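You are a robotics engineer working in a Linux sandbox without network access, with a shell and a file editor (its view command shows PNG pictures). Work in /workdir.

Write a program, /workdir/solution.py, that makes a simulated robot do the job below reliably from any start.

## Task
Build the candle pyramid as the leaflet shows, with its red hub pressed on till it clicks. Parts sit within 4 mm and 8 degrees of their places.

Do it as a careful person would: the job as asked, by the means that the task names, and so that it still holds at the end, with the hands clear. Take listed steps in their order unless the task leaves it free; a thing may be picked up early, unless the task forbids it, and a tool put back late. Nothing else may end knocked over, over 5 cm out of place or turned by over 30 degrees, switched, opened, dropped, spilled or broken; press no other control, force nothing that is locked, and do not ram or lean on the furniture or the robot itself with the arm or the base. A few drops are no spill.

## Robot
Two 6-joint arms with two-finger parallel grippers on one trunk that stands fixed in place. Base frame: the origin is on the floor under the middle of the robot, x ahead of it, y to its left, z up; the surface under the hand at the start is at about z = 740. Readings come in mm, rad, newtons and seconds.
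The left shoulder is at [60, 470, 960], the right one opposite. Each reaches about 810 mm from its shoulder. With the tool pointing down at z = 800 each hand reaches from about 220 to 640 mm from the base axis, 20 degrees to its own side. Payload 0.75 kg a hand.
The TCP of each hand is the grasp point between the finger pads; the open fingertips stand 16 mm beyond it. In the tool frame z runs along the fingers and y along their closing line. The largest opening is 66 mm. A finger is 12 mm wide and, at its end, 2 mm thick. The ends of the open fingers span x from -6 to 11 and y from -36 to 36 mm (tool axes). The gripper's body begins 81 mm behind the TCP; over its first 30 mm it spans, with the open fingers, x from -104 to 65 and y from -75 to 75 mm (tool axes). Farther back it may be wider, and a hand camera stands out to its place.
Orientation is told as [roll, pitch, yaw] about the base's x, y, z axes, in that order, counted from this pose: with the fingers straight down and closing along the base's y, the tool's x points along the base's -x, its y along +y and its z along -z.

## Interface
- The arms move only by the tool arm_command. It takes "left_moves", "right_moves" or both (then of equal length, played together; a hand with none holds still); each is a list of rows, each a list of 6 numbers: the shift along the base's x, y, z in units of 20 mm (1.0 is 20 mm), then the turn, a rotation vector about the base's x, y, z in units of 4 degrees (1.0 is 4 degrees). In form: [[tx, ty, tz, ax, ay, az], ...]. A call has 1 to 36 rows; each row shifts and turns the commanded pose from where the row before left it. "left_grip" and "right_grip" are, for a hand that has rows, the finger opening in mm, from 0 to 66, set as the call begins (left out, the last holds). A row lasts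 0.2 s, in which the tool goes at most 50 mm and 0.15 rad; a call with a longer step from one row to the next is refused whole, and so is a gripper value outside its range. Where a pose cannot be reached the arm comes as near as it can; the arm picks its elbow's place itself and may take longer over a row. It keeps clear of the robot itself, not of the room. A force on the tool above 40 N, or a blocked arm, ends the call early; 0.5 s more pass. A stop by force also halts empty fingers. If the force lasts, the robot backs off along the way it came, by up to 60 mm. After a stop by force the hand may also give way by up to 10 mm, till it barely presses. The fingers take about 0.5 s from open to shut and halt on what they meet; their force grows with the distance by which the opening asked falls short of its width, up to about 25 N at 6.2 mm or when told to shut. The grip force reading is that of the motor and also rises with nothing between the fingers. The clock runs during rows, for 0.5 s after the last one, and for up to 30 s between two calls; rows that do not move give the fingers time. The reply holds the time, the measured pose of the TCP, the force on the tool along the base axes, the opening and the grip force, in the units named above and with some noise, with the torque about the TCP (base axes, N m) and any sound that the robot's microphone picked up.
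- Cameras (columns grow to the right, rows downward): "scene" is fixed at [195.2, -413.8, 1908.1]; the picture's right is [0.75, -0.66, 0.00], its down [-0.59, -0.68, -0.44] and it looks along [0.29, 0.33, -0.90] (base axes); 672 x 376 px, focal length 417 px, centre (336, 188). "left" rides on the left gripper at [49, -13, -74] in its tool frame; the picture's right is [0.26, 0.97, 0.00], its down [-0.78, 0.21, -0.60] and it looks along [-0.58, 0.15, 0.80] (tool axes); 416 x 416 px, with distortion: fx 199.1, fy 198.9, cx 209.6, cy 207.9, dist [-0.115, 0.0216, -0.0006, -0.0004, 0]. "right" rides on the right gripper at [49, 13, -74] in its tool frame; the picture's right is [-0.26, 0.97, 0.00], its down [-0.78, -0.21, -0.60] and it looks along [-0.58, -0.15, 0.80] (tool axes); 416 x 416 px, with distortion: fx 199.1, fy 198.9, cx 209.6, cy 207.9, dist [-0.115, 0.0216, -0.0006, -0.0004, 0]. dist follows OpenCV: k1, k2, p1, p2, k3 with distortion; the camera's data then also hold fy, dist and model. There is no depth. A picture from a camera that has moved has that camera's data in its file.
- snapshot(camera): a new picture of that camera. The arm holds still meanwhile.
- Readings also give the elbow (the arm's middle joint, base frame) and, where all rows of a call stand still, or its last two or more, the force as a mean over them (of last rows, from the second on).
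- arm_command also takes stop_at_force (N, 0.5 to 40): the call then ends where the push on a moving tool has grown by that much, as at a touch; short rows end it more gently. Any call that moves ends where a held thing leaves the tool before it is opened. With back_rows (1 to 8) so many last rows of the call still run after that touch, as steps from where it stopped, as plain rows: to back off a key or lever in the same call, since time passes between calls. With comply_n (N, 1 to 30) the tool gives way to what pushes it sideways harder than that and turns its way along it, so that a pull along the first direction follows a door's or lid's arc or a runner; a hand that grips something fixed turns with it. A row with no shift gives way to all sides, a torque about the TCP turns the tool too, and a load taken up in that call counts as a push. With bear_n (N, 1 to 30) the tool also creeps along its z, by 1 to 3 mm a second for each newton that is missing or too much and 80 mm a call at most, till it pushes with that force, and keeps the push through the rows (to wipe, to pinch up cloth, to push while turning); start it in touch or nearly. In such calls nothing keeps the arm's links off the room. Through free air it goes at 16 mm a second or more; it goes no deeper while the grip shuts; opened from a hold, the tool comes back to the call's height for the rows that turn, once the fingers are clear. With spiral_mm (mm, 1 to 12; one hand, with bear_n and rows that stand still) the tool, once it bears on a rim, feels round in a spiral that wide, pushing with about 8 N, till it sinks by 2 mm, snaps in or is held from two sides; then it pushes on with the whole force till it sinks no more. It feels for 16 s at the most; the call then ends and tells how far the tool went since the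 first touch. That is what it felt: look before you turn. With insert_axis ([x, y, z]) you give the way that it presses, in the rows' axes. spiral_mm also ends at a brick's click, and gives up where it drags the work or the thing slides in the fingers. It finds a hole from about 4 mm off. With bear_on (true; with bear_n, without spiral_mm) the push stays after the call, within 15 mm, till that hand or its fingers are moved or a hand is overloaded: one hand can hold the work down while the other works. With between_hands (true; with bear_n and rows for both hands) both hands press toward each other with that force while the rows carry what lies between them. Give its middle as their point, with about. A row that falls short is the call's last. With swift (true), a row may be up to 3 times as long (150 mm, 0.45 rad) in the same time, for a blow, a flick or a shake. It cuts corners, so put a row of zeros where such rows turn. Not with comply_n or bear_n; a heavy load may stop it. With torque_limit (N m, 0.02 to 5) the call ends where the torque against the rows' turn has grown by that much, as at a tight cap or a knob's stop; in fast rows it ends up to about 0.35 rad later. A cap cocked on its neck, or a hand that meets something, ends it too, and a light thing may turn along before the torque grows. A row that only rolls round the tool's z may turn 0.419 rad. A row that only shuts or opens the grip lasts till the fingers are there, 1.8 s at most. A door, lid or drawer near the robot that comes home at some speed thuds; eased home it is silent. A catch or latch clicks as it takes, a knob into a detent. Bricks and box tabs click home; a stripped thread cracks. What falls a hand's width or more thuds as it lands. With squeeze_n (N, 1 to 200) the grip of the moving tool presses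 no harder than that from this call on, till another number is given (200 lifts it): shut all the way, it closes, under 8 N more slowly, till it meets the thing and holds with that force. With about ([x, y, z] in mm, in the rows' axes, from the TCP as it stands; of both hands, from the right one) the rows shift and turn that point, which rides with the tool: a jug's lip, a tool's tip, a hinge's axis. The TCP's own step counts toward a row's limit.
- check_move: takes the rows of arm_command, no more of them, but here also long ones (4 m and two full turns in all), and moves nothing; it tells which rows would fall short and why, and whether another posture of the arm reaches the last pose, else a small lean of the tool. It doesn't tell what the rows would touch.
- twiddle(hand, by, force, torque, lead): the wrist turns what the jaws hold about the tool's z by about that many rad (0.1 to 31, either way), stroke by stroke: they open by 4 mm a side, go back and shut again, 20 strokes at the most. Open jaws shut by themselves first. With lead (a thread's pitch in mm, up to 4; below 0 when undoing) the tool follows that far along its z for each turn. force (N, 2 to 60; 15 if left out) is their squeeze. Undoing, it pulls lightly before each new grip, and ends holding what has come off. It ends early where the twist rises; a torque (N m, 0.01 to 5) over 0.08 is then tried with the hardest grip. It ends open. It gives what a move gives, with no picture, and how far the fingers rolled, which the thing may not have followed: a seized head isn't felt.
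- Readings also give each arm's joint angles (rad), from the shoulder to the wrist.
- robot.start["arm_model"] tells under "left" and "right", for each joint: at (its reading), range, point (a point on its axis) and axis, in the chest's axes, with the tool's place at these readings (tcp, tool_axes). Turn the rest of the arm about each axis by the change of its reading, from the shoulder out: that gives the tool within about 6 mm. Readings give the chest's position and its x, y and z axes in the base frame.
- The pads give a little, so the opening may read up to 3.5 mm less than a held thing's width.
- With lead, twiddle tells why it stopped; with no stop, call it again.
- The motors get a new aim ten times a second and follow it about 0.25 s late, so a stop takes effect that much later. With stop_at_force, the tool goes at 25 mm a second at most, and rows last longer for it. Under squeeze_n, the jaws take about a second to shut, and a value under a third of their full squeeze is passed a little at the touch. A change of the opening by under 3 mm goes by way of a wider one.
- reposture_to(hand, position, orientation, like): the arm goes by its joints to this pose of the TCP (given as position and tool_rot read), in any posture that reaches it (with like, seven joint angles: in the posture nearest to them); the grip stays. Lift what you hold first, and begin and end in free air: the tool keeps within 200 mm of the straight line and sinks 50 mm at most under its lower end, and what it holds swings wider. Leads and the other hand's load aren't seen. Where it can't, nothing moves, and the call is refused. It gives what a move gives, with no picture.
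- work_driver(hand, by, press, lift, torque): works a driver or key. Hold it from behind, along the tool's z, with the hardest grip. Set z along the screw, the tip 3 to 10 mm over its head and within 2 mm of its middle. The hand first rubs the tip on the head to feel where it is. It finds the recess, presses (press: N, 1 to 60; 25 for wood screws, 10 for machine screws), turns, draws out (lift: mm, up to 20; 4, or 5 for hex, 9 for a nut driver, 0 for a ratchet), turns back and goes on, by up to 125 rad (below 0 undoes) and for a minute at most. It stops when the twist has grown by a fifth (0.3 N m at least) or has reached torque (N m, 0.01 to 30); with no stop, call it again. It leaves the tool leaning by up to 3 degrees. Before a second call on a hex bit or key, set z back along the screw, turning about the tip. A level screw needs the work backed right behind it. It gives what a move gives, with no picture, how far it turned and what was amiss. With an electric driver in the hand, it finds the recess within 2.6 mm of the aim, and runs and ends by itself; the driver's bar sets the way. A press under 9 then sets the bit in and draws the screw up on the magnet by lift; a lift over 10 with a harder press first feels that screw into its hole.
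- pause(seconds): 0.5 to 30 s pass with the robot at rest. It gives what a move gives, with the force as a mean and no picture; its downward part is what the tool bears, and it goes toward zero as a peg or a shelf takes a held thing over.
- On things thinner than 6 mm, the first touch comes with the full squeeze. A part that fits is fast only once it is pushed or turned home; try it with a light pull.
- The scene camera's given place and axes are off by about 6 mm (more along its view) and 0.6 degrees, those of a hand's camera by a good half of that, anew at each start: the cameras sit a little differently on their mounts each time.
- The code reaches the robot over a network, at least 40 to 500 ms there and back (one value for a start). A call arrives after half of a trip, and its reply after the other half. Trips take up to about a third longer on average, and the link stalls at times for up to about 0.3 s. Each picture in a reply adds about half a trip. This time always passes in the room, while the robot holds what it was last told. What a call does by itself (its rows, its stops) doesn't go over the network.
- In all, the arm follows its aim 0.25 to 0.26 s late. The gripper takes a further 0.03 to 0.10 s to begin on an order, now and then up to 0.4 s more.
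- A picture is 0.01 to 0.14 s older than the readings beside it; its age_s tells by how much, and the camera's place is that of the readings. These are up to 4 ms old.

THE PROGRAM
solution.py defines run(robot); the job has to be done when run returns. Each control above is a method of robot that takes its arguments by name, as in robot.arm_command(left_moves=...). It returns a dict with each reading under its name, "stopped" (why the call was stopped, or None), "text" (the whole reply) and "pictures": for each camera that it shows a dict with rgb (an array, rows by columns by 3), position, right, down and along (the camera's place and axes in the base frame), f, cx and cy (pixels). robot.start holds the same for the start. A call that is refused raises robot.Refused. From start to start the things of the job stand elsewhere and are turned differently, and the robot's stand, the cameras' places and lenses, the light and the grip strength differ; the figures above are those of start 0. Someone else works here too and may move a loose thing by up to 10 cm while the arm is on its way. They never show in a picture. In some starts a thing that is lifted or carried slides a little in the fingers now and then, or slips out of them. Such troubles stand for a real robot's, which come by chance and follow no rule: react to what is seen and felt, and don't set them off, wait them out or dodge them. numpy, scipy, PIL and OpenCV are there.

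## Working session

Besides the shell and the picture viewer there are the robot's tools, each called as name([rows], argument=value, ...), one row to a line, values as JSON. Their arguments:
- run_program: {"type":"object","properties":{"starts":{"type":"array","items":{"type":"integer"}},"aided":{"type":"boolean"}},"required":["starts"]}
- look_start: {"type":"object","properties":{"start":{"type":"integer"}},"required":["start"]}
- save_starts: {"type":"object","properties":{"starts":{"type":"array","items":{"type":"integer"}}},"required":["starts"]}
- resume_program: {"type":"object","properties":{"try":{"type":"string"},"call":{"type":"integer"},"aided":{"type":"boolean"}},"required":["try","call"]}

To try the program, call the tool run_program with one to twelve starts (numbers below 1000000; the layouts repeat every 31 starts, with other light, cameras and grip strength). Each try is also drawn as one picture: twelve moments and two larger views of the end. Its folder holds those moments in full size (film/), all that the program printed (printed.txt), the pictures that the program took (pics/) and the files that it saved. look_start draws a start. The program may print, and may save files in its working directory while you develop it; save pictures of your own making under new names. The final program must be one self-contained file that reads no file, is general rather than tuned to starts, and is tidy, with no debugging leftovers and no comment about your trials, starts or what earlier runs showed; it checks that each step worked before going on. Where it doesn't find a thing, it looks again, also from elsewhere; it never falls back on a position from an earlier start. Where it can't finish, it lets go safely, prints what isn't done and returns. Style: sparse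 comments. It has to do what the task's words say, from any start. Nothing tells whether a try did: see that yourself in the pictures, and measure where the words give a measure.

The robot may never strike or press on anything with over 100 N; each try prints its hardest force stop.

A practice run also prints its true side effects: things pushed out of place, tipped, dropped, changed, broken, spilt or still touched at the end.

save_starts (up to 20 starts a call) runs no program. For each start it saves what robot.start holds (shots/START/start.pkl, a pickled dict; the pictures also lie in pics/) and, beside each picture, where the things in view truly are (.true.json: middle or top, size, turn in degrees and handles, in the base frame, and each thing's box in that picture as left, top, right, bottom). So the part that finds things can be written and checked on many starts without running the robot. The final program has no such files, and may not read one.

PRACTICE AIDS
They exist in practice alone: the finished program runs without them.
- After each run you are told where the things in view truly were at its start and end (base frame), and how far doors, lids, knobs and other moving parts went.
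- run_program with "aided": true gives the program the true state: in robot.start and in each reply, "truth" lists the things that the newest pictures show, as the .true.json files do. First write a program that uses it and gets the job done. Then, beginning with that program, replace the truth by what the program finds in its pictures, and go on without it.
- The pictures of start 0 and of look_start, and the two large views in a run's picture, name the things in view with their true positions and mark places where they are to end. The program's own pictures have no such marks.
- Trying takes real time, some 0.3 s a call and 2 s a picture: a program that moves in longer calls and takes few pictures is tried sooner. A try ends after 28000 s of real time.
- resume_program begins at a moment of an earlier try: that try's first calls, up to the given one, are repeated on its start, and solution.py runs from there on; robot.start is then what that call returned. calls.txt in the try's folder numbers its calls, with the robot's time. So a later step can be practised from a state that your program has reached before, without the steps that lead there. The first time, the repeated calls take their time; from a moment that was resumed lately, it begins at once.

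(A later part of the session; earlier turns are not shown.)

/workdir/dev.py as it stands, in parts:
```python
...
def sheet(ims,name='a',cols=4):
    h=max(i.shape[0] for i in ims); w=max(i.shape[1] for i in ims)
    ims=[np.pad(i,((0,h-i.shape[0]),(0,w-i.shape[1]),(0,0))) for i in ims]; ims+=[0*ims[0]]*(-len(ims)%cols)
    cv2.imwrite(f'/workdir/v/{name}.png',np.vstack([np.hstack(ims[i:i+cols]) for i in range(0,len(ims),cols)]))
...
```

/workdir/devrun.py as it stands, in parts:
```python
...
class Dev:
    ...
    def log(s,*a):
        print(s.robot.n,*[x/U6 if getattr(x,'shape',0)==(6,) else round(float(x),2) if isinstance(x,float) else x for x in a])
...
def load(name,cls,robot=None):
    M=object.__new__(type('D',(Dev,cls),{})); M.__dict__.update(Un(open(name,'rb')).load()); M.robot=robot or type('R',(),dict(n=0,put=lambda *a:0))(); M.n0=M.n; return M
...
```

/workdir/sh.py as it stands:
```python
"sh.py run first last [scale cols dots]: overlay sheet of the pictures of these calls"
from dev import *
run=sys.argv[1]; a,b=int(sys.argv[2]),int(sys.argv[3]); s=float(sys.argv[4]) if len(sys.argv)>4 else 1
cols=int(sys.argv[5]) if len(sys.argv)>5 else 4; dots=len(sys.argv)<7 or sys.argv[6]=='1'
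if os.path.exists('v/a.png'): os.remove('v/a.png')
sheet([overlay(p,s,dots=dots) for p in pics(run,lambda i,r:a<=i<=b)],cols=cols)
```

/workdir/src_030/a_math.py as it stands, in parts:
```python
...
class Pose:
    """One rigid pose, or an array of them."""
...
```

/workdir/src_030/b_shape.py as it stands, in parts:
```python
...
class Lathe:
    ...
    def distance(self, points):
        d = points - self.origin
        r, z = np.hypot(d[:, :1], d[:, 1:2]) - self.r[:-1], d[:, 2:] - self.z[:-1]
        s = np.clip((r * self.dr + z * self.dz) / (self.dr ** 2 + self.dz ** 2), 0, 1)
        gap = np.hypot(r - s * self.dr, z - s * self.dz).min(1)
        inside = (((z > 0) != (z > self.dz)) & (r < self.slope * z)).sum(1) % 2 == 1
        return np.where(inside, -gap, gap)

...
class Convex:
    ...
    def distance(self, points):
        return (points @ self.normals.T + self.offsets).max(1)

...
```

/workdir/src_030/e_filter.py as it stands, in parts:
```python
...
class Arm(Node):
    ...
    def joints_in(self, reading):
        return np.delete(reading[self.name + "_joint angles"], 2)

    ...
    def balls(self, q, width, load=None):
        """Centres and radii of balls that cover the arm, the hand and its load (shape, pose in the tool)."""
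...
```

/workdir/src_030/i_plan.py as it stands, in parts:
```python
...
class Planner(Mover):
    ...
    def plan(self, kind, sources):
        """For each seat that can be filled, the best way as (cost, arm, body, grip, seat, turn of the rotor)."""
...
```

```bash
cd /workdir; cat src/k_build.py; cat full.py devrun.py; cat f.sh fa.sh
```

```text
# ---------------------------------------------------------------- the job

class Builder(Handler):
    def __init__(self, robot):
        super().__init__(robot)
        self.passed_on, self.setbacks, self.reviewed = [], 0, False

    def sits_badly(self, body):
        askew = norm(body.seat.local(body.local.p) * (0.7, 0.7, 1)) > 3.5 or body.local.tilt() > 9 * DEG
        return askew and body.kind in ("tree", "candle", "vane") and body.failures < 3

    def audit(self):
        """Takes back the parts that, also at a second look, have left their seats or sit badly."""
        doubtful = [body for body in self.seated(*STEPS) if body.trust < 0 or self.sits_badly(body)]
        for body in doubtful:
            self.log("doubt", body.kind, body.trust, body.seat.local(body.local.p), body.local.tilt() / DEG)  #DEV
            body.put(body.parent, Pose(body.seat.p, turn_onto(body.local.R[:, 2], EZ) @ body.local.R), variances(2, 3))
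            body.trust = 0.1
        if doubtful and not self.base.lost:
            self.base.loosen(variances((3, 3, 0), (0, 0, 3)))
            self.review()
        for body in doubtful:
            if body.trust < 0:
                self.lose(body)
            elif self.sits_badly(body):
                self.log("sits badly", body.kind, body.seat.local(body.local.p), body.local.tilt() / DEG)  #DEV
                body.seat = None
                body.failures += 1

    def find(self, bodies):
        """Makes sure that the base and at least one of these bodies are known."""
        needed = [body for body in [self.base, *bodies] if body.lost]
        if needed:
            self.thorough = True
            for arm in self.arms.values():
                self.park(arm)
            self.discover(self.look("scene"), LANDMARKS)
            self.search(needed, 3 if any(not body.lost for body in bodies) and not self.base.lost else 12)
        if self.base.lost or all(body.lost for body in bodies) and self.free_seats(bodies[0].kind):
            self.setbacks += 2
            raise Trouble("not found")

    def make_room(self):
        """Shifts a vane that lies where the base would stand much better; tells whether it did."""
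        bar = min([self.site_cost(self.base.pose)] + [cost for cost, _ in self.base_sites()]) - 2.5
        for body in self.loose("vane") if bar > 0 else ():
            if norm(body.pose.p - self.base.pose.p) < 280 and body.pose.tilt() > 15 * DEG and not body.failures:
                with self.supposing(gone=[body]):
                    helps = any(cost < bar for cost, _ in self.base_sites())
                if helps and self.taking([body]):
                    return self.shift([body])
        return False

    def move_base(self):
        """Brings a base that stands awkwardly for the arms to a better place; tells whether it did."""
        places = [place for place in self.base_sites() if place[0] < self.site_cost(self.base.pose) - 1.5]
        self.log("site", self.base.pose.p.round(), self.site_cost(self.base.pose), [(round(float(c), 1), p.p[:2]) for c, p in places[:1]])  #DEV
        options = []
        for arm in self.arms.values() if places else ():
            costs, grips = self.takings(arm, self.base)
            for cost, place in places[:6]:
                total = cost + costs + self.settings(arm, self.base, place, 30, np.isfinite(costs))[0]
                options.append((total.min(), arm, grips[total.argmin()]))
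        best = cheapest(options)
        if best:
            self.base.failures += 1
            self.pick(best[1], self.base, best[2])
            self.put_down(best[1], places)
        return bool(best)

    def shift(self, bodies):
        """Takes up one of these parts, or else shoves one, or else takes up one that is in their way; tells whether it could."""
        taking = self.taking(bodies)
        for body in () if taking else bodies:
            way = self.shoving(body)
            if way:
                self.shove(way[1], body, *way[2:])
                self.find([body])
                return True
        taking = taking or self.taking([other for other in map(self.blocker, bodies) if other])
        if not taking:
            return False
        _, arm, body, grip = taking
        costs, grips = self.takings(arm, body, None, PARTS[body.kind].plain)
        if np.isfinite(costs.min()):
            costs, grips = costs[np.isfinite(costs)], grips[np.isfinite(costs)]
            totals = [costs + onward for onward, _ in self.stopovers(arm, body, grips)]
            grip = grips[np.min(totals or [costs], 0).argmin()]
        body.failures += 1
        self.pick(arm, body, grip)
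        return True

    def set_aside(self, arm):
        body = arm.held
        places = self.base_sites() if body is self.base else self.stopovers(arm, body, body.local.inv()[None])
        self.put_down(arm, [(np.min(cost), place) for cost, place in places])

    def clear_ground(self, kind):
        """Shifts a later part that the growing pyramid would put out of reach; tells whether there was one."""
        for body in self.loose(*STEPS[STEPS.index(kind) + 1:]):
            with self.supposing(due=body):
                reachable = body.failures > 3 or self.taking([body])
            if not reachable and self.shift([body]):
                return True
        return False

    def deliver(self, arm):
        """Seats the held part, or else turns the rotor for it or puts it down."""
        body = arm.held
        if body is self.base:
            return self.set_aside(arm)
        self.find([body])
        best = None
        if body.kind == self.next_step() and self.setbacks % 3 < 2:
            best = cheapest((costs[0] + bool(angle), seat, angle) for (_, seat, angle), costs in self.seatings(body, {arm: True}).items())
        if not best:
            self.set_aside(arm)
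        elif best[2]:
            self.turn_rotor(best[2])
        else:
            self.insert(arm, best[1])

    def advance(self, kind):
        """One piece of work toward seating the next part of this kind."""
        self.find([body for body in self.of_kind(kind) if not body.seat])
        if kind != self.next_step():
            return
        if kind == "turntable" and self.base.failures < 2 and (self.make_room() or self.move_base()):
            return
        if kind in ("turntable", "pillar", "yoke", "hub") and not self.seated(kind) and self.clear_ground(kind):
            return
        loose = self.loose(kind)
        # A seat beyond one arm's reach can be filled by the other arm from a seat that both reach.
        seated = [body for body in self.seated(kind) if kind in ("pillar", "candle") and body not in self.passed_on]
        plans = self.plan(kind, loose + seated) if loose else []
        self.log(kind, [(round(float(p[0]), 2), p[1].name, round(p[5] / DEG)) for p in plans])  #DEV
        if not plans:
            if not self.shift(loose):
                raise Trouble("out of reach")
            return
        _, arm, body, grip, seat, angle = (min if kind in ROTOR else max)(plans, key=lambda plan: plan[0])
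        if angle:
            return self.turn_rotor(angle)
        if body.seat:
            self.passed_on.append(body)
        self.log("take", body.pose.p.round(), body.pose.tilt() / DEG, "grip", grip(PAD).round(), np.arccos(-grip.R[2, 2]) / DEG)  #DEV
        body.failures += 1
        self.pick(arm, body, grip)
        self.insert(arm, seat)
        body.failures -= 1

    def withdraw(self):
        """Gets both hands clear after something went wrong."""
        self.floor = TABLE_Z
        for arm in self.arms.values():
            with contextlib.suppress(Trouble, self.robot.Refused):
                self.relax(arm)
            with contextlib.suppress(Trouble, self.robot.Refused):
                if self.clearance(arm, arm.q[None])[0] < 20:
                    if arm.held:
                        self.slide(arm, arm.pose.shifted(EZ * PARTS[arm.held.kind].rise), 5, free=False)
                    else:
                        self.let_go(arm, max(arm.width, 19))

    def lean(self):
        return norm(self.base.pose.local(self.hub.pose.p)[:2])

    def review(self):
        """Looks at the whole pyramid from both sides."""
        for arm in self.arms.values():
            self.park(arm)
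        self.tag = "review"  #DEV
        self.sway(1, 1)
        for arm in self.arms.values():
            if not arm.held:
                self.view(arm, self.base.pose((0, 0, 120)), 280, 25 * DEG)
                self.look(arm.name)
                self.log("lean", self.base.pose.local(self.hub.pose.p))  #DEV
                self.park(arm)

    def proceed(self):
        """Does the next piece of work; tells whether all is done."""
        self.audit()
        holder, kind = next((arm for arm in self.arms.values() if arm.held), None), self.next_step()
        reviewed, self.reviewed = self.reviewed, False
        if holder:
            self.deliver(holder)
        elif kind:
            self.advance(kind)
        elif not reviewed:
            self.review()
            self.reviewed = True
        elif self.lean() > 3:
            self.straighten()
        else:
            return True
        return False

    def build(self):
        record, rounds = 0, 0
        with contextlib.suppress(Trouble, self.robot.Refused):
            self.survey()
        while rounds < 20 and self.setbacks < 9:
            self.checkpoint()  #DEV
            if len(self.seated(*STEPS)) > record:
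                record, rounds, self.setbacks = len(self.seated(*STEPS)), 0, 0
            rounds += 1
            self.unrest = min(0.4 * self.setbacks, 1.5)
            try:
                if self.proceed():
                    return
            except (Trouble, self.robot.Refused) as trouble:
                print(f"{self.next_step() or 'last look'}: {trouble}; trying again")
                self.setbacks += 1
                self.withdraw()

    def finish(self):
        """Puts down what is still held, clears the hands and tells how far the job got."""
        for arm in self.arms.values():
            for _ in range(3):
                with contextlib.suppress(Trouble, self.robot.Refused):
                    if arm.held:
                        self.set_aside(arm)
                    self.park(arm)
        missing = [f"{len(self.free_seats(kind))} x {kind}" for kind in STEPS if self.free_seats(kind)]
        missing += ["the rotor leans"] * bool(not missing and self.lean() > 4)
        print("Not in place: " + ", ".join(missing) if missing else "The pyramid is built.")


def run(robot):
    builder = Builder(robot)
    builder.build()
    builder.finish()
import sys; sys.path.insert(0,'/workdir')
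from devrun import *
def job(M): M.build(); M.finish()
run=main(job,Builder)
from dev import *
import traceback,contextlib,re
def slim(r):
    r=dict(r)
    if r.get('pictures'): r['pictures']={n:{k:v for k,v in d.items() if k!='rgb'} for n,d in r['pictures'].items()}
    return r
class Logged:
    def __init__(s,rb):
        s.rb=rb; s.truth=None; s.start=rb.start; s.Refused=rb.Refused; s.n=0; s.f=open('log.pks','wb'); s.put(('start',None,slim(rb.start)))
    def put(s,x): pickle.dump(x,s.f); s.f.flush()
    def __getattr__(s,n):
        def f(**k):
            if s.n>1450: raise RuntimeError('call cap')
            r=getattr(s.rb,n)(**k); s.n+=1; s.truth=r.get('truth') or s.truth; s.put((n,k,slim(r))); return r
        return f
def pr(P): return (np.array(P.p),np.array(P.R))
class Dev:
    "mixin: records the estimate after each picture"
    def record(s,pic):
        s.robot.put(('pic',s.robot.n,dict(name=pic.name,pose=pr(pic.pose),white=pic.white,tag=getattr(s,'tag',''),
            bodies=[(b.kind,SHAPES.index(b.shape) if b.shape in SHAPES else None,pr(b.pose),b.lost,getattr(b.parent,'name',getattr(b.parent,'kind',None))) for b in s.bodies],
            arms={k:(pr(a.pose),a.width,a.q) for k,a in s.arms.items()},
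            fits={(s.bodies.index(b) if b in s.bodies else b.name):(f.count,f.support,getattr(f,'surprise',-1),pr(f.pose),f.outline.flat.astype('f4') if f.count else None) for b,f in pic.fits.items()})))
    def study(s,pic,*a,**k):
        super().study(pic,*a,**k); s.record(pic)
    def discover(s,pic,*a,**k):
        was=[pic.fits.get(b) for b in s.bodies]; t=time.process_time(); super().discover(pic,*a,**k); s.record(pic)
        print(s.robot.n,pic.name,'discover %.1fs'%(time.process_time()-t),[(b.kind,RESTS.index(pic.fits[b].rest),*b.pose.p[:2].round().astype(int).tolist(),round(float(pic.fits[b].support),2)) for b,w in zip(s.bodies,was) if pic.fits.get(b) is not w and hasattr(pic.fits[b],'rest')],'unsure',' '.join(b.kind[:2]+'%.1f'%b.trust*bool(b.shape) for b in s.bodies if not b.sure))
    def save(s,name):
        d=dict(s.__dict__,n=s.robot.n+s.__dict__.get('n0',0)); d.pop('robot'); Pk(open(name,'wb')).dump(d)
    def checkpoint(s):
        n=s.robot.n+s.__dict__.get('n0',0); s.save(f'ck_{n}.pkl'); print('== checkpoint',n,'t=%.0f'%s.last['time'],'cpu %.0f'%time.process_time())
    def log(s,*a):
        print(s.robot.n,*[x/U6 if getattr(x,'shape',0)==(6,) else round(float(x),2) if isinstance(x,float) else x for x in a])
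    def report(s,arm,host,seat,what):
        b=arm.held; X=(host.pose*seat).inv()*b.pose; J=s.known.relative(host,b); sg=np.sqrt(np.diag(J@s.known.cov@J.T))[:3]
        T=getattr(s.robot,'truth',None) or []; T=T.get('things',[]) if isinstance(T,dict) else T
        def off(b):
            c=b.pose(b.shape.centre); d=[np.array(t['centre'])-c for t in T if b.kind in t['name'].split()[-1]]
            return min(d,key=norm) if d else None
        g,g0=off(b),off(s.base)
        if g is not None and g0 is not None and 2.2<norm(g-g0)<40: what+=' OFF%s'%(g-g0).round(0)
        s.log(what,X.p.round(1),'tilt',(X.R[:2,2]/DEG).round(1),*['yaw %.1f'%(heading(X.R[:,0])/DEG)]*(b.kind in('yoke','vane')),'sig %.1f'%sg.max(),'Fz',arm.force[2],s.fitnote,s.hear())
        s.fitnote=''
    fitnote=''
    def reach(s,arm,goal,tolerance=0.8,point=(0,0,0),*a,**k):
        s.errs=[]; s.want=goal(point),point; super().reach(arm,goal,tolerance,point,*a,**k); s.fitnote+=' e'+'>'.join('%.1f'%e for e in s.errs); s.want=None
    want=None
    def slide(s,arm,*a,**k):
        r=super().slide(arm,*a,**k)
        if s.want: s.errs.append(norm(arm.pose(s.want[1])-s.want[0]))
        return r
    def hear(s):
        r=s.last; ks=[k for k in r if not k.startswith(('left','right','chest')) and k not in ('stopped','text','truth','pictures','time','taken','arm_model','stops so far')]
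        return ' '.join('%s=%r'%(k,r[k]) for k in ks)+' '.join(l for l in r['text'].split('\n') if re.search('click|thud|sound|heard|crack',l))+(str(r['stopped']) if r['stopped'] else '')
    def look(s,name,*a,**k):
        p=super().look(name,*a,**k); s.fitnote=s.fitnote[-45:]+' %s:'%name[0].upper()+','.join('%s%d/%d'%(getattr(b,'kind','f')[:2],f.count,f.support*100) for b,f in p.fits.items() if f.count)[:60]; return p
    def call(s,c,**k):
        r=super().call(c,**k); h=s.hear()
        if h or 'out of reach' in r['text']: s.log('!!',h,'OUT OF REACH'*('out of reach' in r['text']))
        return r
def shared():
    return SHAPES+[x for p in PARTS.values() for x in p.seats]
class Pk(pickle.Pickler):
    def persistent_id(s,o):
        if isinstance(o,(Shape,Pose)):
            for i,x in enumerate(shared()):
                if x is o: return i
class Un(pickle.Unpickler):
    def persistent_load(s,i): return shared()[i]
def load(name,cls,robot=None):
    M=object.__new__(type('D',(Dev,cls),{})); M.__dict__.update(Un(open(name,'rb')).load()); M.robot=robot or type('R',(),dict(n=0,put=lambda *a:0))(); M.n0=M.n; return M
def main(f,cls,resume=None):
    def run(robot):
        rb=Logged(robot); out=sys.stdout; t=time.process_time()
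        with contextlib.redirect_stdout(open('out.txt','w',buffering=1)):
            try:
                if resume:
                    M=load(glob.glob('/workdir/runs/'+resume)[0],cls,rb); print('resume gap',[norm(np.array(robot.start[h+'_position'])-M.last[h+'_position']) for h in HANDS])
                else: M=type('D',(Dev,cls),{})(rb)
                f(M)
            except Exception: traceback.print_exc(file=sys.stdout); print(traceback.format_exc()[-100:],file=out)
            print('cpu',time.process_time()-t,'calls',rb.n)
    return run
#!/bin/bash
sed -n "$2p" runs/$1/out.txt | grep -v "stops so far='[0-9], the hardest at 40 N' $" | sed 's/np\.[a-z0-9]*//g;s/stops so far=[^N]*N.//;s/  */ /g;s/OFF\[[^]]*\]//' | grep -v '== check' | cut -c1-${3:-130}
#!/bin/bash
# fa.sh layouts... -> /tmp/fa_N.txt
printf '%s\n' "$@" | xargs -P2 -I{} sh -c 'V=1 timeout 1500 python -u fake.py {} > /tmp/fa_{}.txt 2>&1'
for n in "$@"; do grep 'trying\|Not in\|Error' /tmp/fa_$n.txt | sort | uniq -c; tail -1 /tmp/fa_$n.txt | sed 's/Rpi Rpi Rpi Ryo/P/;s/ | base moved/ b/;s/calls.*pics/p/'; done
```

```bash
cd /workdir; grep -n "trying\|OUT OF" runs/030_start222/out.txt | cut -c1-150 | head -30; wc -l runs/030_start222/out.txt; ls runs/030_start222/ck_* | tr '\n' ' ' | sed 's/runs.030_start222.//g'
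```

```text
164:vane: the vane slipped out; trying again
197:621 !!  OUT OF REACH
198:vane: the arm was stopped; trying again
199:624 !!  OUT OF REACH
203:626 !!  OUT OF REACH
204:vane: the arm was stopped; trying again
205:629 !!  OUT OF REACH
209:631 !!  OUT OF REACH
210:vane: the arm was stopped; trying again
211:634 !!  OUT OF REACH
215:636 !!  OUT OF REACH
216:vane: the arm was stopped; trying again
217:639 !!  OUT OF REACH
221:641 !!  OUT OF REACH
222:vane: the arm was stopped; trying again
223:644 !!  OUT OF REACH
239:vane: out of reach; trying again
291:vane: out of reach; trying again
294:vane: out of reach; trying again
297:vane: out of reach; trying again
300:vane: out of reach; trying again
303:vane: out of reach; trying again
306:vane: out of reach; trying again
309:vane: out of reach; trying again
312:vane: out of reach; trying again
315:vane: out of reach; trying again
317 runs/030_start222/out.txt
ck_119.pkl ck_147.pkl ck_159.pkl ck_19.pkl ck_201.pkl ck_242.pkl ck_278.pkl ck_313.pkl ck_354.pkl ck_38.pkl ck_385.pkl ck_425.pkl ck_471.pkl ck_507.pkl ck_524.pkl ck_576.pkl ck_613.pkl ck_619.pkl ck_625.pkl ck_630.pkl ck_635.pkl ck_640.pkl ck_645.pkl ck_701.pkl ck_710.pkl ck_744.pkl ck_754.pkl ck_764.pkl ck_804.pkl ck_820.pkl ck_835.pkl ck_84.pkl ck_870.pkl ck_872.pkl ck_874.pkl ck_876.pkl ck_878.pkl ck_880.pkl ck_882.pkl ck_884.pkl ck_886.pkl 
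```

```bash
cd /workdir; cat t55.py | head -30; cat t53.py | head -40; sed -n 1,200p fake.py | wc
```

```text
from dev import *
run,calls_,kinds=sys.argv[1],[int(a) for a in sys.argv[2].split(',')],sys.argv[3].split(',')
P=pics(run,lambda i,r:True)
for c in calls_:
    p=[p for p in P if p.i<=c][-1]; T=p.truth; T=T.get('things',[]) if isinstance(T,dict) else T
    print('--',p.i,p.name,p.tag)
    print(' est',[(k,*x(s.centre).round().astype(int).tolist(),int(heading(x.R[:,0])/DEG),int(x.tilt()/DEG),'LOST'*lost) for k,s,x,lost,par in p.bodies if s and k in kinds])
    print(' true',[(t['name'].split()[-1],*np.round(t['centre']).astype(int).tolist(),int(t['yaw']),int(t['tilt'])) for t in T or [] if any(k in t['name'].split()[-1] for k in kinds)])
from fake import *
rg=np.random.default_rng(0)
for n,xy in ((10,(675,115)),(11,(638,5)),(29,(510,121))):
    M=world(n); M.survey(); b=min(M.loose('vane'),key=lambda b:norm(b.pose.p[:2]-xy))
    N=200000
    x=rg.uniform(2,30,N); tilt=rg.uniform(-65,65,N); roll=rg.uniform(-180,180,N); flip=rg.integers(2,size=N); depth=3
    R=rot_x(roll*DEG)@tool_axes(0*tilt,tilt*DEG,flip*np.pi)
    G=Pose(np.stack([x,0*x,4.6+0*x],1)-R@PAD+R[...,2]*depth,R)
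    for a in M.arms.values():
        q=a.solve(b.pose*G); m=np.minimum(q-JOINT_LOW,JOINT_HIGH-q); 
        ok=(m[:,[0,3,5]]>0).all(1)&(q[:,1]<1.21)&(q[:,2]>.25)&(q[:,4]<2.15)
        print(n,a.name,ok.sum())
        if ok.any():
            i=np.flatnonzero(ok)[:3000]; room=M.clearance(a,q[i],19,False,[b],12,False,False)
            i=i[room>0]; room=room[room>0]; s=np.minimum(m[i,1]*3,m[i,2]); 
            for k in np.argsort(-np.minimum(s*20,room/3))[:6]: j=i[k]; print('  x %.0f tilt %.0f roll %.0f flip %d room %.1f'%(x[j],tilt[j],roll[j],flip[j],room[k]),q[j])
     61     255    3803
```

```bash
cd /workdir; ./f.sh 030_start222 1,30 170; echo ...; ./f.sh 030_start222 145,292 120 | grep -v "^[0-9]* \(over\|far\|pushed\|at grip\|closed\)"
```

```text
5 scene discover 4.2s [('base', 0, 407, -137, 0.93), ('leaflet', 1, 652, -56, 1.0), ('yoke', 2, 319, -369, 0.97), ('hub', 3, 405, -649, 0.93), ('turntable', 4, 702, -454,
7 left discover 2.4s [('rack', 6, 486, -448, 0.82), ('pillar', 9, 486, -348, 0.88), ('tree', 10, 579, 185, 1.0), ('tree', 10, 242, -187, 0.86), ('candle', 12, 227, 168, 1
10 right discover 1.2s [('pillar', 9, 488, -387, 0.99), ('pillar', 9, 488, -432, 0.97), ('vane', 13, 591, -247, 1.0)] unsure ra tr0.2 tr ca ca va va
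13 left discover 0.8s [('tree', 10, 448, 362, 0.97), ('candle', 12, 227, 215, 1.0), ('candle', 12, 229, 261, 0.98), ('vane', 13, 521, 402, 1.0)] unsure ra tr0.2 va
15 left discover 0.3s [('vane', 13, 324, 201, 1.0)] unsure ra
17 right discover 0.9s [] unsure ra
19 left discover 0.8s [] unsure ra
19 rack placed candle [0. 0. 0.] [228. 136. 740.] -0.1
19 site [ 411. -132. 740.] 5.26 [(2.9, array([ 370., -130.]))]
26 at grip [ 0.36 -0.24 0.26 0.3 -0.07 -0.49]
28 closed 16.4 [ 0.1 -2.11 0.26 0.04 0.37 -0.69]
30 lifted 16.4 [-0.34 -0.09 0.45 0.32 -0.6 0.43]
30 put down base 3.3 [ 370. -130. 740.] 0.0
38 site [ 370. -130. 740.] 2.35 []
38 turntable [(0.81, 'right', 0)]
38 take [ 705. -445. 740.] 0.26 grip [-3. -2. 82.] 35.0
52 at grip [-2.07 -0.86 -0.25 0.13 0.35 -0.39]
60 closed 13.1 [ 0.95 -0.69 1.25 0.15 0.02 -0.39]
62 lifted 13.1 [-0.31 0.01 -0.36 0.08 -0.27 0.19]
66 far [ 0.9 0.2 34.6] tilt [-0.4 -0.3] sig 0.3 Fz 2.0 2.2>1.9>2.5>0.5 R:tu367/80 R:tu352/88,ba71/84 L:tu249/90,ba253/86 
69 over [ 0.8 -1. 26.1] tilt [-0.2 0.4] sig 0.3 Fz 2.0 e1.7 R:tu352/88,ba87/80 L:tu249/86,ba230/90 
76 pushed [-0.5 -0.8 14.1] tilt [0.1 0.1] sig 0.3 Fz 2.8 e1.7>2.8>1.9>1.0 R:tu356/88,ba109/81 L:tu242/80,ba215/88 
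79 pushed [-0.1 0.1 -0.8] tilt [0.3 0.4] sig 0.3 Fz 3.8 R:tu354/89,ba168/83 L:tu228/73,ba226/88 
84 sits turntable after 1 [-0.45 0.01 -1.05] 0.1 0.4
84 tree [(0.99, 'right', 0), (1.02, 'right', 0), (0.97, 'left', 0)]
84 take [450. 363. 739.] 0.16 grip [ 1. 3. 18.] 45.0
93 at grip [ 0.05 0.31 0.96 -0.15 -0.08 0.46]
...
471 hub [(0.73, 'right', 0)]
471 take [ 408. -642. 740.] 0.02 grip [-2. 2. 11.] 30.0
483 lifted 62.8 [-0.37 -0.11 0.27 0.05 -0.15 0.34]
500 !! heard='snap'heard: snap 
507 sits hub after 1 [-0.36 -0.25 0.4 ] 0.2 0.8
507 vane [(1.85, 'right', 0), (1.65, 'right', 0), (1.56, 'right', 0), (1.6, 'right', 0), (2.39, 'right', 0), (3.68, 'rig
507 take [407. 17. 765.] 2.93 grip [3. 0. 5.] 30.0
520 !! stopped in row 9 (right hand)='the held thing left the tool; the commanded pose is now the measured one'stopped i
520 lost vane [405. 14. 740.]
vane: the vane slipped out; trying again
526 scene discover 0.1s [] unsure va-0.1
529 right discover 1.1s [('vane', 13, 410, 28, 0.92)] unsure va0.2
531 right discover 0.6s [] unsure va0.2
533 right discover 0.0s [] unsure 
533 vane [(2.68, 'left', 0), (4.06, 'left', 0)]
533 take [527. 403. 754.] 36.89 grip [3. 0. 5.] 45.0
555 lifted 8.3 [-0.6 -0.05 0.15 0.05 -1.12 -0.17]
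576 sits vane after 1 [-0.16 -0.88 1.16] 3.02 0.4
576 vane [(4.29, 'left', 0)]
576 take [411. 166. 765.] 3.43 grip [12. 0. 5.] 30.0
587 lifted 8.4 [-0.45 0.05 0.76 -0.1 0.21 -0.17]
613 sits vane after 1 [0.04 0.3 1.26] 2.02 0.4
613 vane [(5.65, 'left', 40), (5.12, 'left', -60)]
619 turned right -60.0 [ 0.11 0.23 -0.04 -1.83 2.38 -55.02]
619 vane [(4.15, 'left', 0)]
619 take [328. 201. 755.] 35.91 grip [12. 0. 5.] 30.0
621 !! OUT OF REACH
vane: the arm was stopped; trying again
624 !! OUT OF REACH
625 vane [(5.23, 'left', 0)]
625 take [328. 201. 755.] 35.91 grip [12. 0. 5.] 30.0
626 !! OUT OF REACH
vane: the arm was stopped; trying again
629 !! OUT OF REACH
630 vane [(5.43, 'left', 0)]
630 take [328. 201. 755.] 35.91 grip [12. 0. 5.] 30.0
631 !! OUT OF REACH
vane: the arm was stopped; trying again
634 !! OUT OF REACH
635 vane [(6.35, 'left', 0)]
635 take [328. 201. 755.] 35.91 grip [12. 0. 5.] 30.0
636 !! OUT OF REACH
vane: the arm was stopped; trying again
639 !! OUT OF REACH
640 vane [(7.83, 'left', 0)]
640 take [328. 201. 755.] 35.91 grip [21. 0. 5.] 30.0
641 !! OUT OF REACH
vane: the arm was stopped; trying again
644 !! OUT OF REACH
645 vane [(7.3, 'left', 0)]
645 take [328. 201. 755.] 35.91 grip [12. 0. 5.] 30.0
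658 lifted 8.3 [ 1.03 0.1 0.89 -0.13 1.63 -0.42]
677 retraced hub [0. 0. 0. 0. 0. 0.] [-5.03 -5.04 -0.99 0.64 -1.34 -0.48] 42 0.07 0.94
vane: out of reach; trying again
701 put down vane 4.49 [348. 91. 756.] 36.0
710 vane [(5.96, 'right', 0), (5.68, 'right', 0), (6.37, 'right', 0), (5.63, 'right', 0)]
710 take [351. 87. 755.] 36.62 grip [12. 0. 5.] 15.0
723 lifted 8.0 [ 0.42 -0.1 0.74 0.9 -1.05 0.38]
744 sits vane after 1 [-0.04 -0.32 0.6 ] 2.03 0.4
744 vane []
754 lifted 8.4 [ 0.04 -0.16 0.53 0.42 -1.2 -0.34]
754 put down vane 2.71 [348. 127. 756.] 36.0
764 vane [(2.36, 'right', 0), (2.31, 'right', 0), (2.26, 'right', 0)]
764 take [347. 127. 756.] 35.76 grip [3. 0. 5.] 15.0
781 lifted 8.5 [ 1.16 -0.2 0.84 0.06 -0.24 -0.36]
804 sits vane after 1 [0.06 0.52 0.67] 2.04 0.4
804 vane []
820 lifted 9.1 [-0.22 1.35 3.38 1.86 4.89 -0.25]
820 put down vane 1.69 [ 311. -416. 756.] 36.0
835 vane [(1.91, 'right', 0), (1.83, 'right', 0)]
835 take [ 309. -413. 755.] 36.83 grip [3. 0. 5.] 15.0
847 lifted 8.5 [-0.19 -0.49 0.03 1.45 -0.25 -0.21]
870 sits vane after 1 [-0.23 -0.25 0.88] 1.95 0.4
870 vane []
vane: out of reach; trying again
```

```bash
cd /workdir; cat fake.py; sed -n 612,624p runs/030_start222/calls.txt | cut -c1-330
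```

```text
"fake.py layouts...: the whole job with a perfect kinematic robot and no pictures"
from devrun import *
import types
class Fake:
    class Refused(Exception): pass
    def __init__(s,start): s.start=start; s.n=0; s.t=0; s.r=dict(start,stopped=None,text=''); s.truth=None
    def put(s,x): pass
    def arm_command(s,**k):
        s.n+=1; M=s.M
        for h in HANDS:
            if h+'_moves' in k:
                a=M.arms[h]; s.t+=.2*len(k[h+'_moves'])+.9; assert len(k[h+'_moves'])<=36
                q=a.aim-a.sag-a.way*a.friction if np.abs(k[h+'_moves']).any() else a.q
                s.r[h+'_joint angles']=np.insert(q,2,0)
                if h+'_grip' in k: s.r[h+'_width']=k[h+'_grip'] or PARTS[M.want_kind].thickness*('squeeze_n' in k)
        s.r['heard']='snap' if M.want_kind=='hub' and M.tag.startswith('set') and M.heard_ok() else None; s.r['time']=s.t
        return dict(s.r)
import dev; dev.rack_follows=lambda *a:False
class Sim(Dev,Builder):
    want_kind=None; tag=''; pics=0
    def heard_ok(s): b=s.of_kind('hub')[0]; return s.rotor.pose.local(b.pose.p)[2]<196
    def pick(s,arm,body,grip): s.want_kind=body.kind; s.ops.append(arm.name[0].upper()+body.kind[:2]); super().pick(arm,body,grip)
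    def turn_rotor(s,a): s.ops.append('T%d'%round(a/DEG)); s.want_kind='turntable'; super().turn_rotor(a)
    def put_down(s,a,p): s.ops.append('down'); super().put_down(a,p)
    def look(s,*a): s.pics+=1; return types.SimpleNamespace(fits={})
    def discover(s,*a): pass
    def survey(s):
        for a in s.arms.values(): s.park(a)
        s.place_racks(); s.table=ConvexHull(np.vstack([b.pose(b.shape.corners)[:,:2] for b in s.bodies if b.sure])).equations
    def shove(s,arm,body,*a): z0=body.local.p[2]; s.ops.append('SHOVE'+arm.name[0]); s.want_kind='vane'; super().shove(arm,body,*a); body.local=Pose((*body.local.p[:2],z0),body.local.R); body.trust=.8
    def search(s,*a): pass
    def checkpoint(s):
        d=dict(s.__dict__,n=0); d.pop('robot'); d.pop('survey',0); d['r']=s.robot.r; Pk(open(f'/tmp/fk_{s.lay}_{len(s.ops)}.pkl','wb')).dump(d)
    def report(s,*a): pass
    def push(s,arm,seat,goal,wobble):
        h=(s.host(arm.held.kind).pose*seat).local((goal*arm.held.local).p)[2]
        return super().push(arm,seat,goal.shifted(EZ*max(-h,0)),wobble)
    def route(s,arm,goal,*a):
        r=super().route(arm,goal,*a)
        if not r and V:
            print('NOWAY',s.tag,arm.name,'held' if arm.held else '',[f.name for f in traceback.extract_stack()[-5:-1]],arm.q,goal,s.clearance(arm,np.array([arm.q,goal])),arm.pose.p.round(),arm.pose_at(goal).p.round(),'other',s.other(arm).pose.p.round())
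            d=dict(s.__dict__,n=0,goal=goal,armname=arm.name); d.pop('robot'); d.pop('survey',0); d['r']=s.robot.r; Pk(open(f'/tmp/nw_{s.lay}_{s.robot.n}.pkl','wb')).dump(d)
        return r
    def hear(s): return ''
    def log(s,*a):
        if V: Dev.log(s,*a)
def world(n):
    S=pickle.load(open(f'/workdir/shots/{n}/start.pkl','rb')); rb=Fake(S); M=Sim(rb); rb.M=M; M.ops=[]; M.lay=n
    f=f'/workdir/shots/{n}/world.pkl'
    for b,(k,sh,x) in zip(M.bodies,pickle.load(open(f,'rb'))):
        if sh is not None: b.shape=SHAPES[sh]; b.local=Pose(*x); b.trust=.8
    return M
def again(n,k):
    M=object.__new__(Sim); M.__dict__.update(Un(open(f'/tmp/fk_{n}_{k}.pkl','rb')).load()); M.robot=Fake(M.r); M.robot.M=M; M.survey=lambda:0; return M
V=os.environ.get('V')
if __name__=='__main__':
    for n in sys.argv[1:]:
        M=again(*n.split(':')) if ':' in n else world(n); t=time.process_time(); b0=M.base.pose.p
        try: M.build(); M.finish()
        except Exception: traceback.print_exc()
        print(n,' '.join(M.ops),'| base moved %d calls %d pics %d t %d cpu %d'%(norm(M.base.pose.p-b0),M.robot.n,M.pics,M.robot.t,time.process_time()-t),flush=True)
612 959.1 s snapshot
613 959.9 s snapshot
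614 966.5 s arm_command
615 973.9 s arm_command
616 974.0 s snapshot
617 982.5 s arm_command
618 986.1 s arm_command
619 986.2 s snapshot
620 995.1 s arm_command
621 996.0 s arm_command
622 996.8 s arm_command
623 997.6 s arm_command
624 998.4 s arm_command
```

```bash
cd /workdir; cat > t56.py <<'E'
from devrun import *
import pickle
def recs(run):
    f=open(f'runs/{run}/log.pks','rb'); out=[]
    while True:
        try: x=pickle.load(f)
        except EOFError: return out
        if x[0]!='pic': out.append(x)
if __name__=='__main__':
    R=recs(sys.argv[1]); h=sys.argv[2]
    for i in range(int(sys.argv[3]),int(sys.argv[4])+1):
        n,k,r=R[i]
        print(i,n,{a:(len(b) if a.endswith('moves') else b) for a,b in k.items()},np.round(r[h+'_position']),np.round(r[h+'_joint angles'],2),np.round(r[h+'_wrist_force']),r[h+'_width'],r['stopped'],[l[:300] for l in r['text'].split('\n') if 'reach' in l])
E
python t56.py 030_start222 left 619 626; python t56.py 030_start222 right 514 521
```

```text
514 arm_command {'right_moves': 3} [407.  18. 787.] [ 1.12  0.98  0.    1.02 -0.62  1.04  1.41] [ -6. -10.   3.] 19.2 None []
515 arm_command {'right_moves': 2} [407.  18. 787.] [ 1.12  0.98  0.    1.01 -0.62  1.04  1.41] [ -6. -11.   3.] 19.2 None []Traceback (most recent call last):
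  File "/workdir/t56.py", line 13, in <module>
    print(i,n,{a:(len(b) if a.endswith('moves') else b) for a,b in k.items()},np.round(r[h+'_position']),np.round(r[h+'_joint angles'],2),np.round(r[h+'_wrist_force']),r[h+'_width'],r['stopped'],[l[:300] for l in r['text'].split('\n') if 'reach' in l])
                                                                                       ~^^^^^^^^^^^^^^^
KeyError: 'left_position'
Traceback (most recent call last):
  File "/workdir/t56.py", line 13, in <module>
    print(i,n,{a:(len(b) if a.endswith('moves') else b) for a,b in k.items()},np.round(r[h+'_position']),np.round(r[h+'_joint angles'],2),np.round(r[h+'_wrist_force']),r[h+'_width'],r['stopped'],[l[:300] for l in r['text'].split('\n') if 'reach' in l])
                                                                                       ~^^^^^^^^^^^^^^^
KeyError: 'right_position'
```

```bash
cd /workdir; cat t40.py; python t55.py 030_start222 19,524,533,745,805,870 vane
```

```text
from fake import *
ims=[]
for n in sys.argv[1:]:
    M=world(n); ims.append(plan([(b.shape,b.pose) for b in M.bodies if b.shape],n))
sheet(ims,cols=2)
-- 19 left 
 est [('vane', 460, 167, 765, 0, 2, ''), ('vane', 537, 84, 748, -17, 36, ''), ('vane', 460, 16, 765, 0, 2, ''), ('vane', 585, -295, 748, -102, 36, ''), ('vane', 533, 352, 747, -80, 36, ''), ('vane', 331, 252, 748, 82, 35, '')]
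 true [('vane', 531, 349, 747, -80, 36), ('vane', 330, 250, 747, 83, 36), ('vane', 458, 165, 765, 0, 2), ('vane', 535, 82, 747, -17, 36)]
-- 516 right pick vane
 est [('vane', 459, 167, 765, 0, 3, ''), ('vane', 536, 84, 748, -17, 36, ''), ('vane', 459, 16, 765, 0, 2, ''), ('vane', 584, -295, 748, -102, 37, ''), ('vane', 531, 352, 747, -80, 36, ''), ('vane', 330, 252, 748, 82, 35, '')]
 true [('vane', 531, 349, 747, -80, 36), ('vane', 330, 250, 747, 83, 36), ('vane', 458, 165, 765, 0, 2), ('vane', 535, 82, 747, -17, 36)]
-- 533 right pick vane
 est [('vane', 463, 166, 765, 0, 3, ''), ('vane', 540, 84, 748, -17, 36, ''), ('vane', 449, 22, 750, -4, 40, ''), ('vane', 588, -295, 748, -102, 37, ''), ('vane', 536, 351, 747, -80, 36, ''), ('vane', 334, 252, 748, 82, 35, '')]
 true [('vane', 531, 349, 747, -80, 36), ('vane', 330, 250, 747, 83, 36), ('vane', 458, 162, 764, 0, 3), ('vane', 535, 82, 747, -17, 36)]
-- 744 right done vane
 est [('vane', 405, -64, 982, 64, 1, ''), ('vane', 540, 84, 747, -17, 36, ''), ('vane', 450, 21, 750, -4, 40, ''), ('vane', 587, -295, 748, -102, 37, ''), ('vane', 343, -198, 982, -115, 2, ''), ('vane', 301, -137, 982, -174, 1, '')]
 true [('vane', 337, -199, 982, -115, 2), ('vane', 296, -139, 981, -175, 2), ('vane', 400, -66, 981, 65, 2), ('vane', 535, 82, 747, -17, 36)]
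-- 804 right done vane
 est [('vane', 405, -63, 982, 64, 2, ''), ('vane', 331, -70, 982, 124, 2, ''), ('vane', 450, 21, 750, -4, 40, ''), ('vane', 587, -295, 748, -102, 37, ''), ('vane', 342, -196, 983, -115, 1, ''), ('vane', 301, -136, 982, -174, 1, '')]
 true [('vane', 337, -198, 982, -115, 1), ('vane', 295, -137, 981, -175, 2), ('vane', 399, -65, 981, 65, 2), ('vane', 326, -71, 981, 125, 2), ('vane', 581, -296, 747, -103, 36)]
-- 870 right done vane
 est [('vane', 405, -63, 982, 65, 2, ''), ('vane', 331, -70, 982, 125, 2, ''), ('vane', 450, 21, 751, -3, 40, ''), ('vane', 447, -123, 982, 5, 2, ''), ('vane', 343, -196, 983, -115, 1, ''), ('vane', 301, -136, 982, -174, 1, '')]
 true [('vane', 337, -198, 982, -115, 1), ('vane', 296, -138, 981, -175, 2), ('vane', 400, -65, 981, 65, 2), ('vane', 326, -71, 981, 125, 2), ('vane', 442, -125, 982, 5, 2)]
```

```bash
cd /workdir; sed -i "s/        n,k,r=R\[i\]/        n,k,r=R[i]\n        if h+'_position' not in r: continue/" t56.py; python t56.py 030_start222 left 619 626; cat > t57.py <<'E'
"plan view of checkpoints: run:ck ..."
from devrun import *
ims=[]
for a in sys.argv[1:]:
    run,n=a.split(':'); M=load(f'runs/{run}/ck_{n}.pkl',Builder); ims.append(plan([(b.shape,b.pose) for b in M.bodies if b.shape],a))
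sheet(ims,cols=2)
E
ls runs/030_start224/ck_* | tr '\n' ' ' | sed 's/runs.030_start224.//g'; python t57.py 030_start222:870 030_start227:$(ls runs/030_start227/ck_* | sed 's/.*ck_//;s/.pkl//' | sort -n | head -1)
```

```text
620 arm_command {'left_moves': 36, 'left_grip': 19} [296. 235. 813.] [0.51 0.31 0.   2.7  2.48 0.83 2.16] [ 2. -0.  3.] 19.6 None []
621 arm_command {'left_moves': 4, 'left_grip': 19} [285. 250. 792.] [0.54 0.34 0.   2.74 2.6  0.8  2.26] [2. 1. 3.] 19.6 None ["left hand out of reach, approached as far as the arm can: row 2 (row 2: the arm would meet the robot's body; short by 5.0 mm and 0.035 rad)"]
622 arm_command {'left_moves': 1} [285. 250. 792.] [0.54 0.34 0.   2.74 2.6  0.8  2.27] [ 3. -1.  3.] 19.6 None []
623 arm_command {'left_moves': 1, 'left_grip': 19.6, 'squeeze_n': 200} [285. 250. 792.] [0.54 0.34 0.   2.74 2.6  0.8  2.27] [ 1. -0.  3.] 19.6 None []
624 arm_command {'left_moves': 7} [284. 250. 792.] [0.54 0.34 0.   2.74 2.6  0.8  2.27] [ 1. -1.  3.] 19.6 None ["left hand out of reach, approached as far as the arm can: row 1 (row 1: the arm would meet the robot's body; short by 11.0 mm and 0.0 rad)"]
625 arm_command {'right_moves': 1} [284. 250. 791.] [0.54 0.34 0.   2.74 2.6  0.8  2.27] [ 2. -1.  3.] 19.6 None []
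626 arm_command {'left_moves': 3, 'left_grip': 19} [284. 250. 791.] [0.54 0.34 0.   2.74 2.6  0.8  2.27] [ 2. -1.  3.] 19.6 None ["left hand out of reach, approached as far as the arm can: row 1 (row 1: the arm would meet the robot's body; short by 7.0 mm and 0.052 rad)"]
ck_104.pkl ck_136.pkl ck_174.pkl ck_188.pkl ck_21.pkl ck_226.pkl ck_259.pkl ck_302.pkl ck_339.pkl ck_37.pkl ck_386.pkl ck_424.pkl ck_46.pkl ck_469.pkl ck_504.pkl ck_550.pkl ck_588.pkl ck_594.pkl ck_598.pkl ck_652.pkl ck_659.pkl ck_66.pkl ck_672.pkl ck_681.pkl ck_725.pkl ck_735.pkl ck_750.pkl ck_756.pkl ck_772.pkl ck_783.pkl ck_880.pkl ck_895.pkl ck_909.pkl ck_949.pkl ck_966.pkl ck_983.pkl ck_985.pkl ck_987.pkl ck_989.pkl ck_991.pkl ck_993.pkl ck_995.pkl ck_997.pkl 
```

View /workdir/v/a.png

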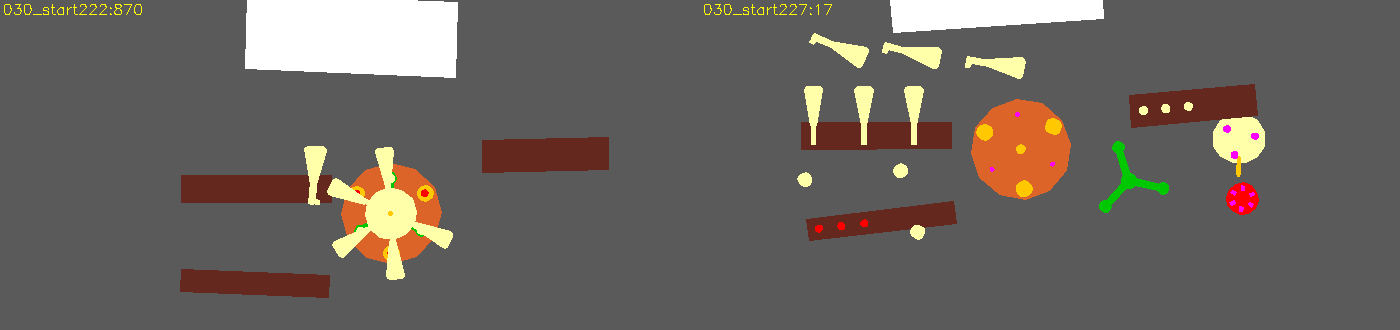

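```bash
cd /workdir; python sh.py 030_start222 527 535 1 3 2>&1 | tail -3; grep -n "vane" runs/030_start222/*.txt | grep -v "out.txt" | head
```

```text
(no output)
```

View /workdir/v/a.png

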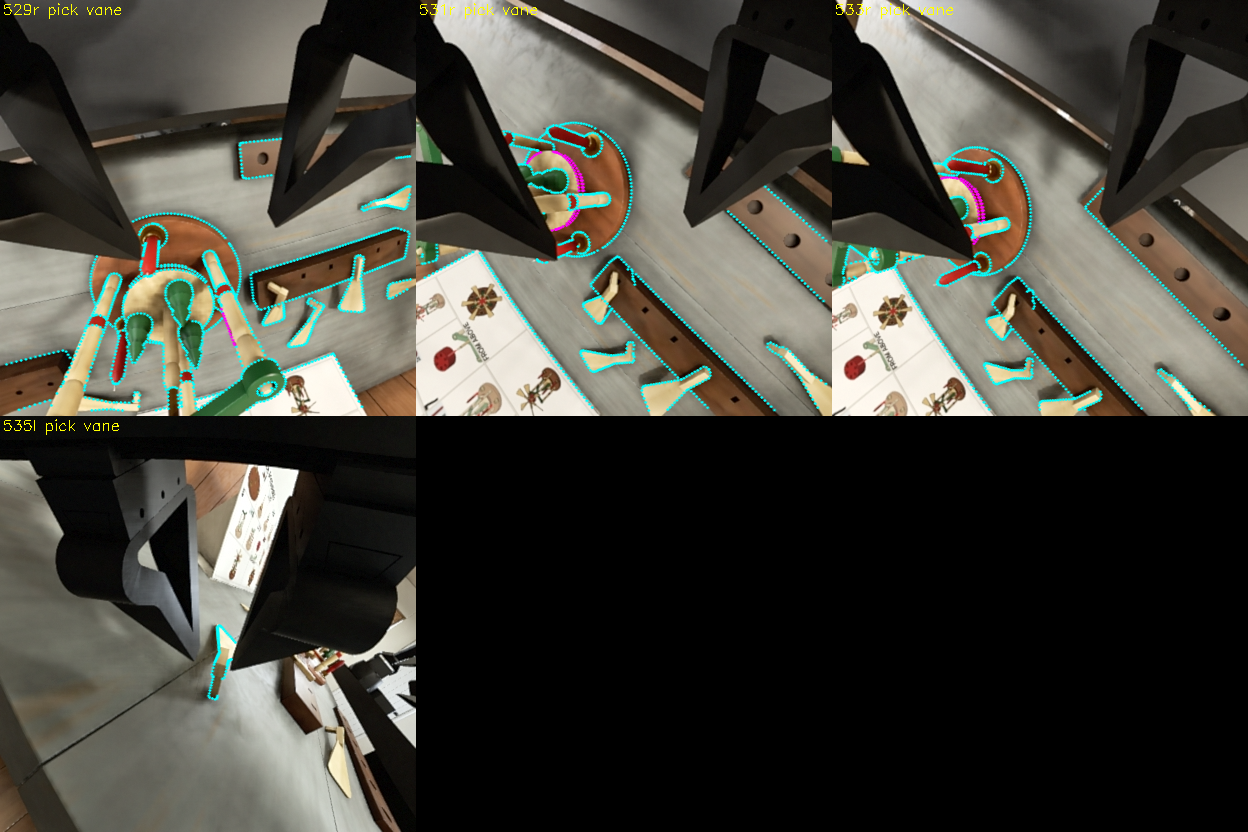

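```bash
cd /workdir; cat > t58.py <<'E'
from t56 import *
import re,collections
M=load('runs/030_start222/ck_619.pkl',Builder)
near=[]
for d in sorted(glob.glob('runs/02[6-9]_*')+glob.glob('runs/030_*')):
    try: R=recs(d[5:])
    except Exception as e: continue
    seen=0
    for i,(n,k,r) in enumerate(R):
        if n!='arm_command': continue
        h='left' if 'left_moves' in k else 'right'; a=M.arms[h]; q=a.joints_in(r)
        a.offsets=np.zeros(6); a.drift=np.zeros(6); a.parent.local=Pose(a.shoulder)
        c,rad=a.balls(q[None],r[h+'_width']); c=c[0]
        ds=[(p.distance(c)-rad) for p in STAND.pieces]; d0=ds[0]; d1=np.minimum(ds[1],ds[2])
        ls=[l for l in r['text'].split('\n') if 'out of reach' in l]
        if ls and seen<2:
            seen+=1; print(d[5:],i,h,q.round(2),'stand %.0f (ball %d) col %.0f (ball %d)'%(d0.min(),d0.argmin(),d1.min(),d1.argmin()),re.findall(r'\(row \d+: ([^;]*)',ls[0])[:1])
        elif not ls: near.append((d0.min(),d0.argmin(),d1.min(),d[5:],i))
near.sort(); print([(round(a),int(b),d,i) for a,b,c,d,i in near[:60:4]]); print(sorted(round(n[2]) for n in near)[:60:4])
E
python t58.py
```

```text
029_start195 886 left [0.07 0.7  1.67 0.1  0.22 3.07] stand 176 (ball 5) col 81 (ball 0) ['joint 6 at its end (1 is at the shoulder)']
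029_start195 892 left [0.28 1.23 0.25 0.33 2.2  0.94] stand 97 (ball 0) col 93 (ball 0) ['joint 2, 5 at its end (1 is at the shoulder)']
029_start204 698 left [ 0.06  0.    1.46 -0.16  2.19  0.19] stand 266 (ball 34) col 105 (ball 0) ['joint 5 at its end (1 is at the shoulder)']
029_start204 758 left [-0.64 -0.14  2.7   0.74  1.07 -0.32] stand 30 (ball 63) col 28 (ball 29) ["the arm would meet the robot's body"]
030_start222 621 left [0.54 0.34 2.74 2.6  0.8  2.26] stand -2 (ball 16) col 57 (ball 9) ["the arm would meet the robot's body"]
030_start222 624 left [0.54 0.34 2.74 2.6  0.8  2.27] stand -3 (ball 16) col 56 (ball 9) ["the arm would meet the robot's body"]
[(-6, 10, '029_start195', 380), (-5, 16, '030_start222', 637), (-4, 16, '030_start222', 643), (-4, 16, '030_start222', 633), (-4, 10, '030_start222', 409), (-3, 10, '030_start222', 412), (-3, 16, '030_start222', 622), (-2, 10, '030_start222', 411), (-1, 29, '030_start224', 440), (0, 29, '030_start224', 438), (1, 29, '030_start224', 445), (2, 22, '029_start204', 101), (2, 11, '029_start189', 463), (3, 31, '029_start204', 462), (4, 16, '029_start194', 203)]
[16, 17, 18, 30, 31, 33, 33, 33, 34, 34, 35, 37, 39, 42, 42]
```

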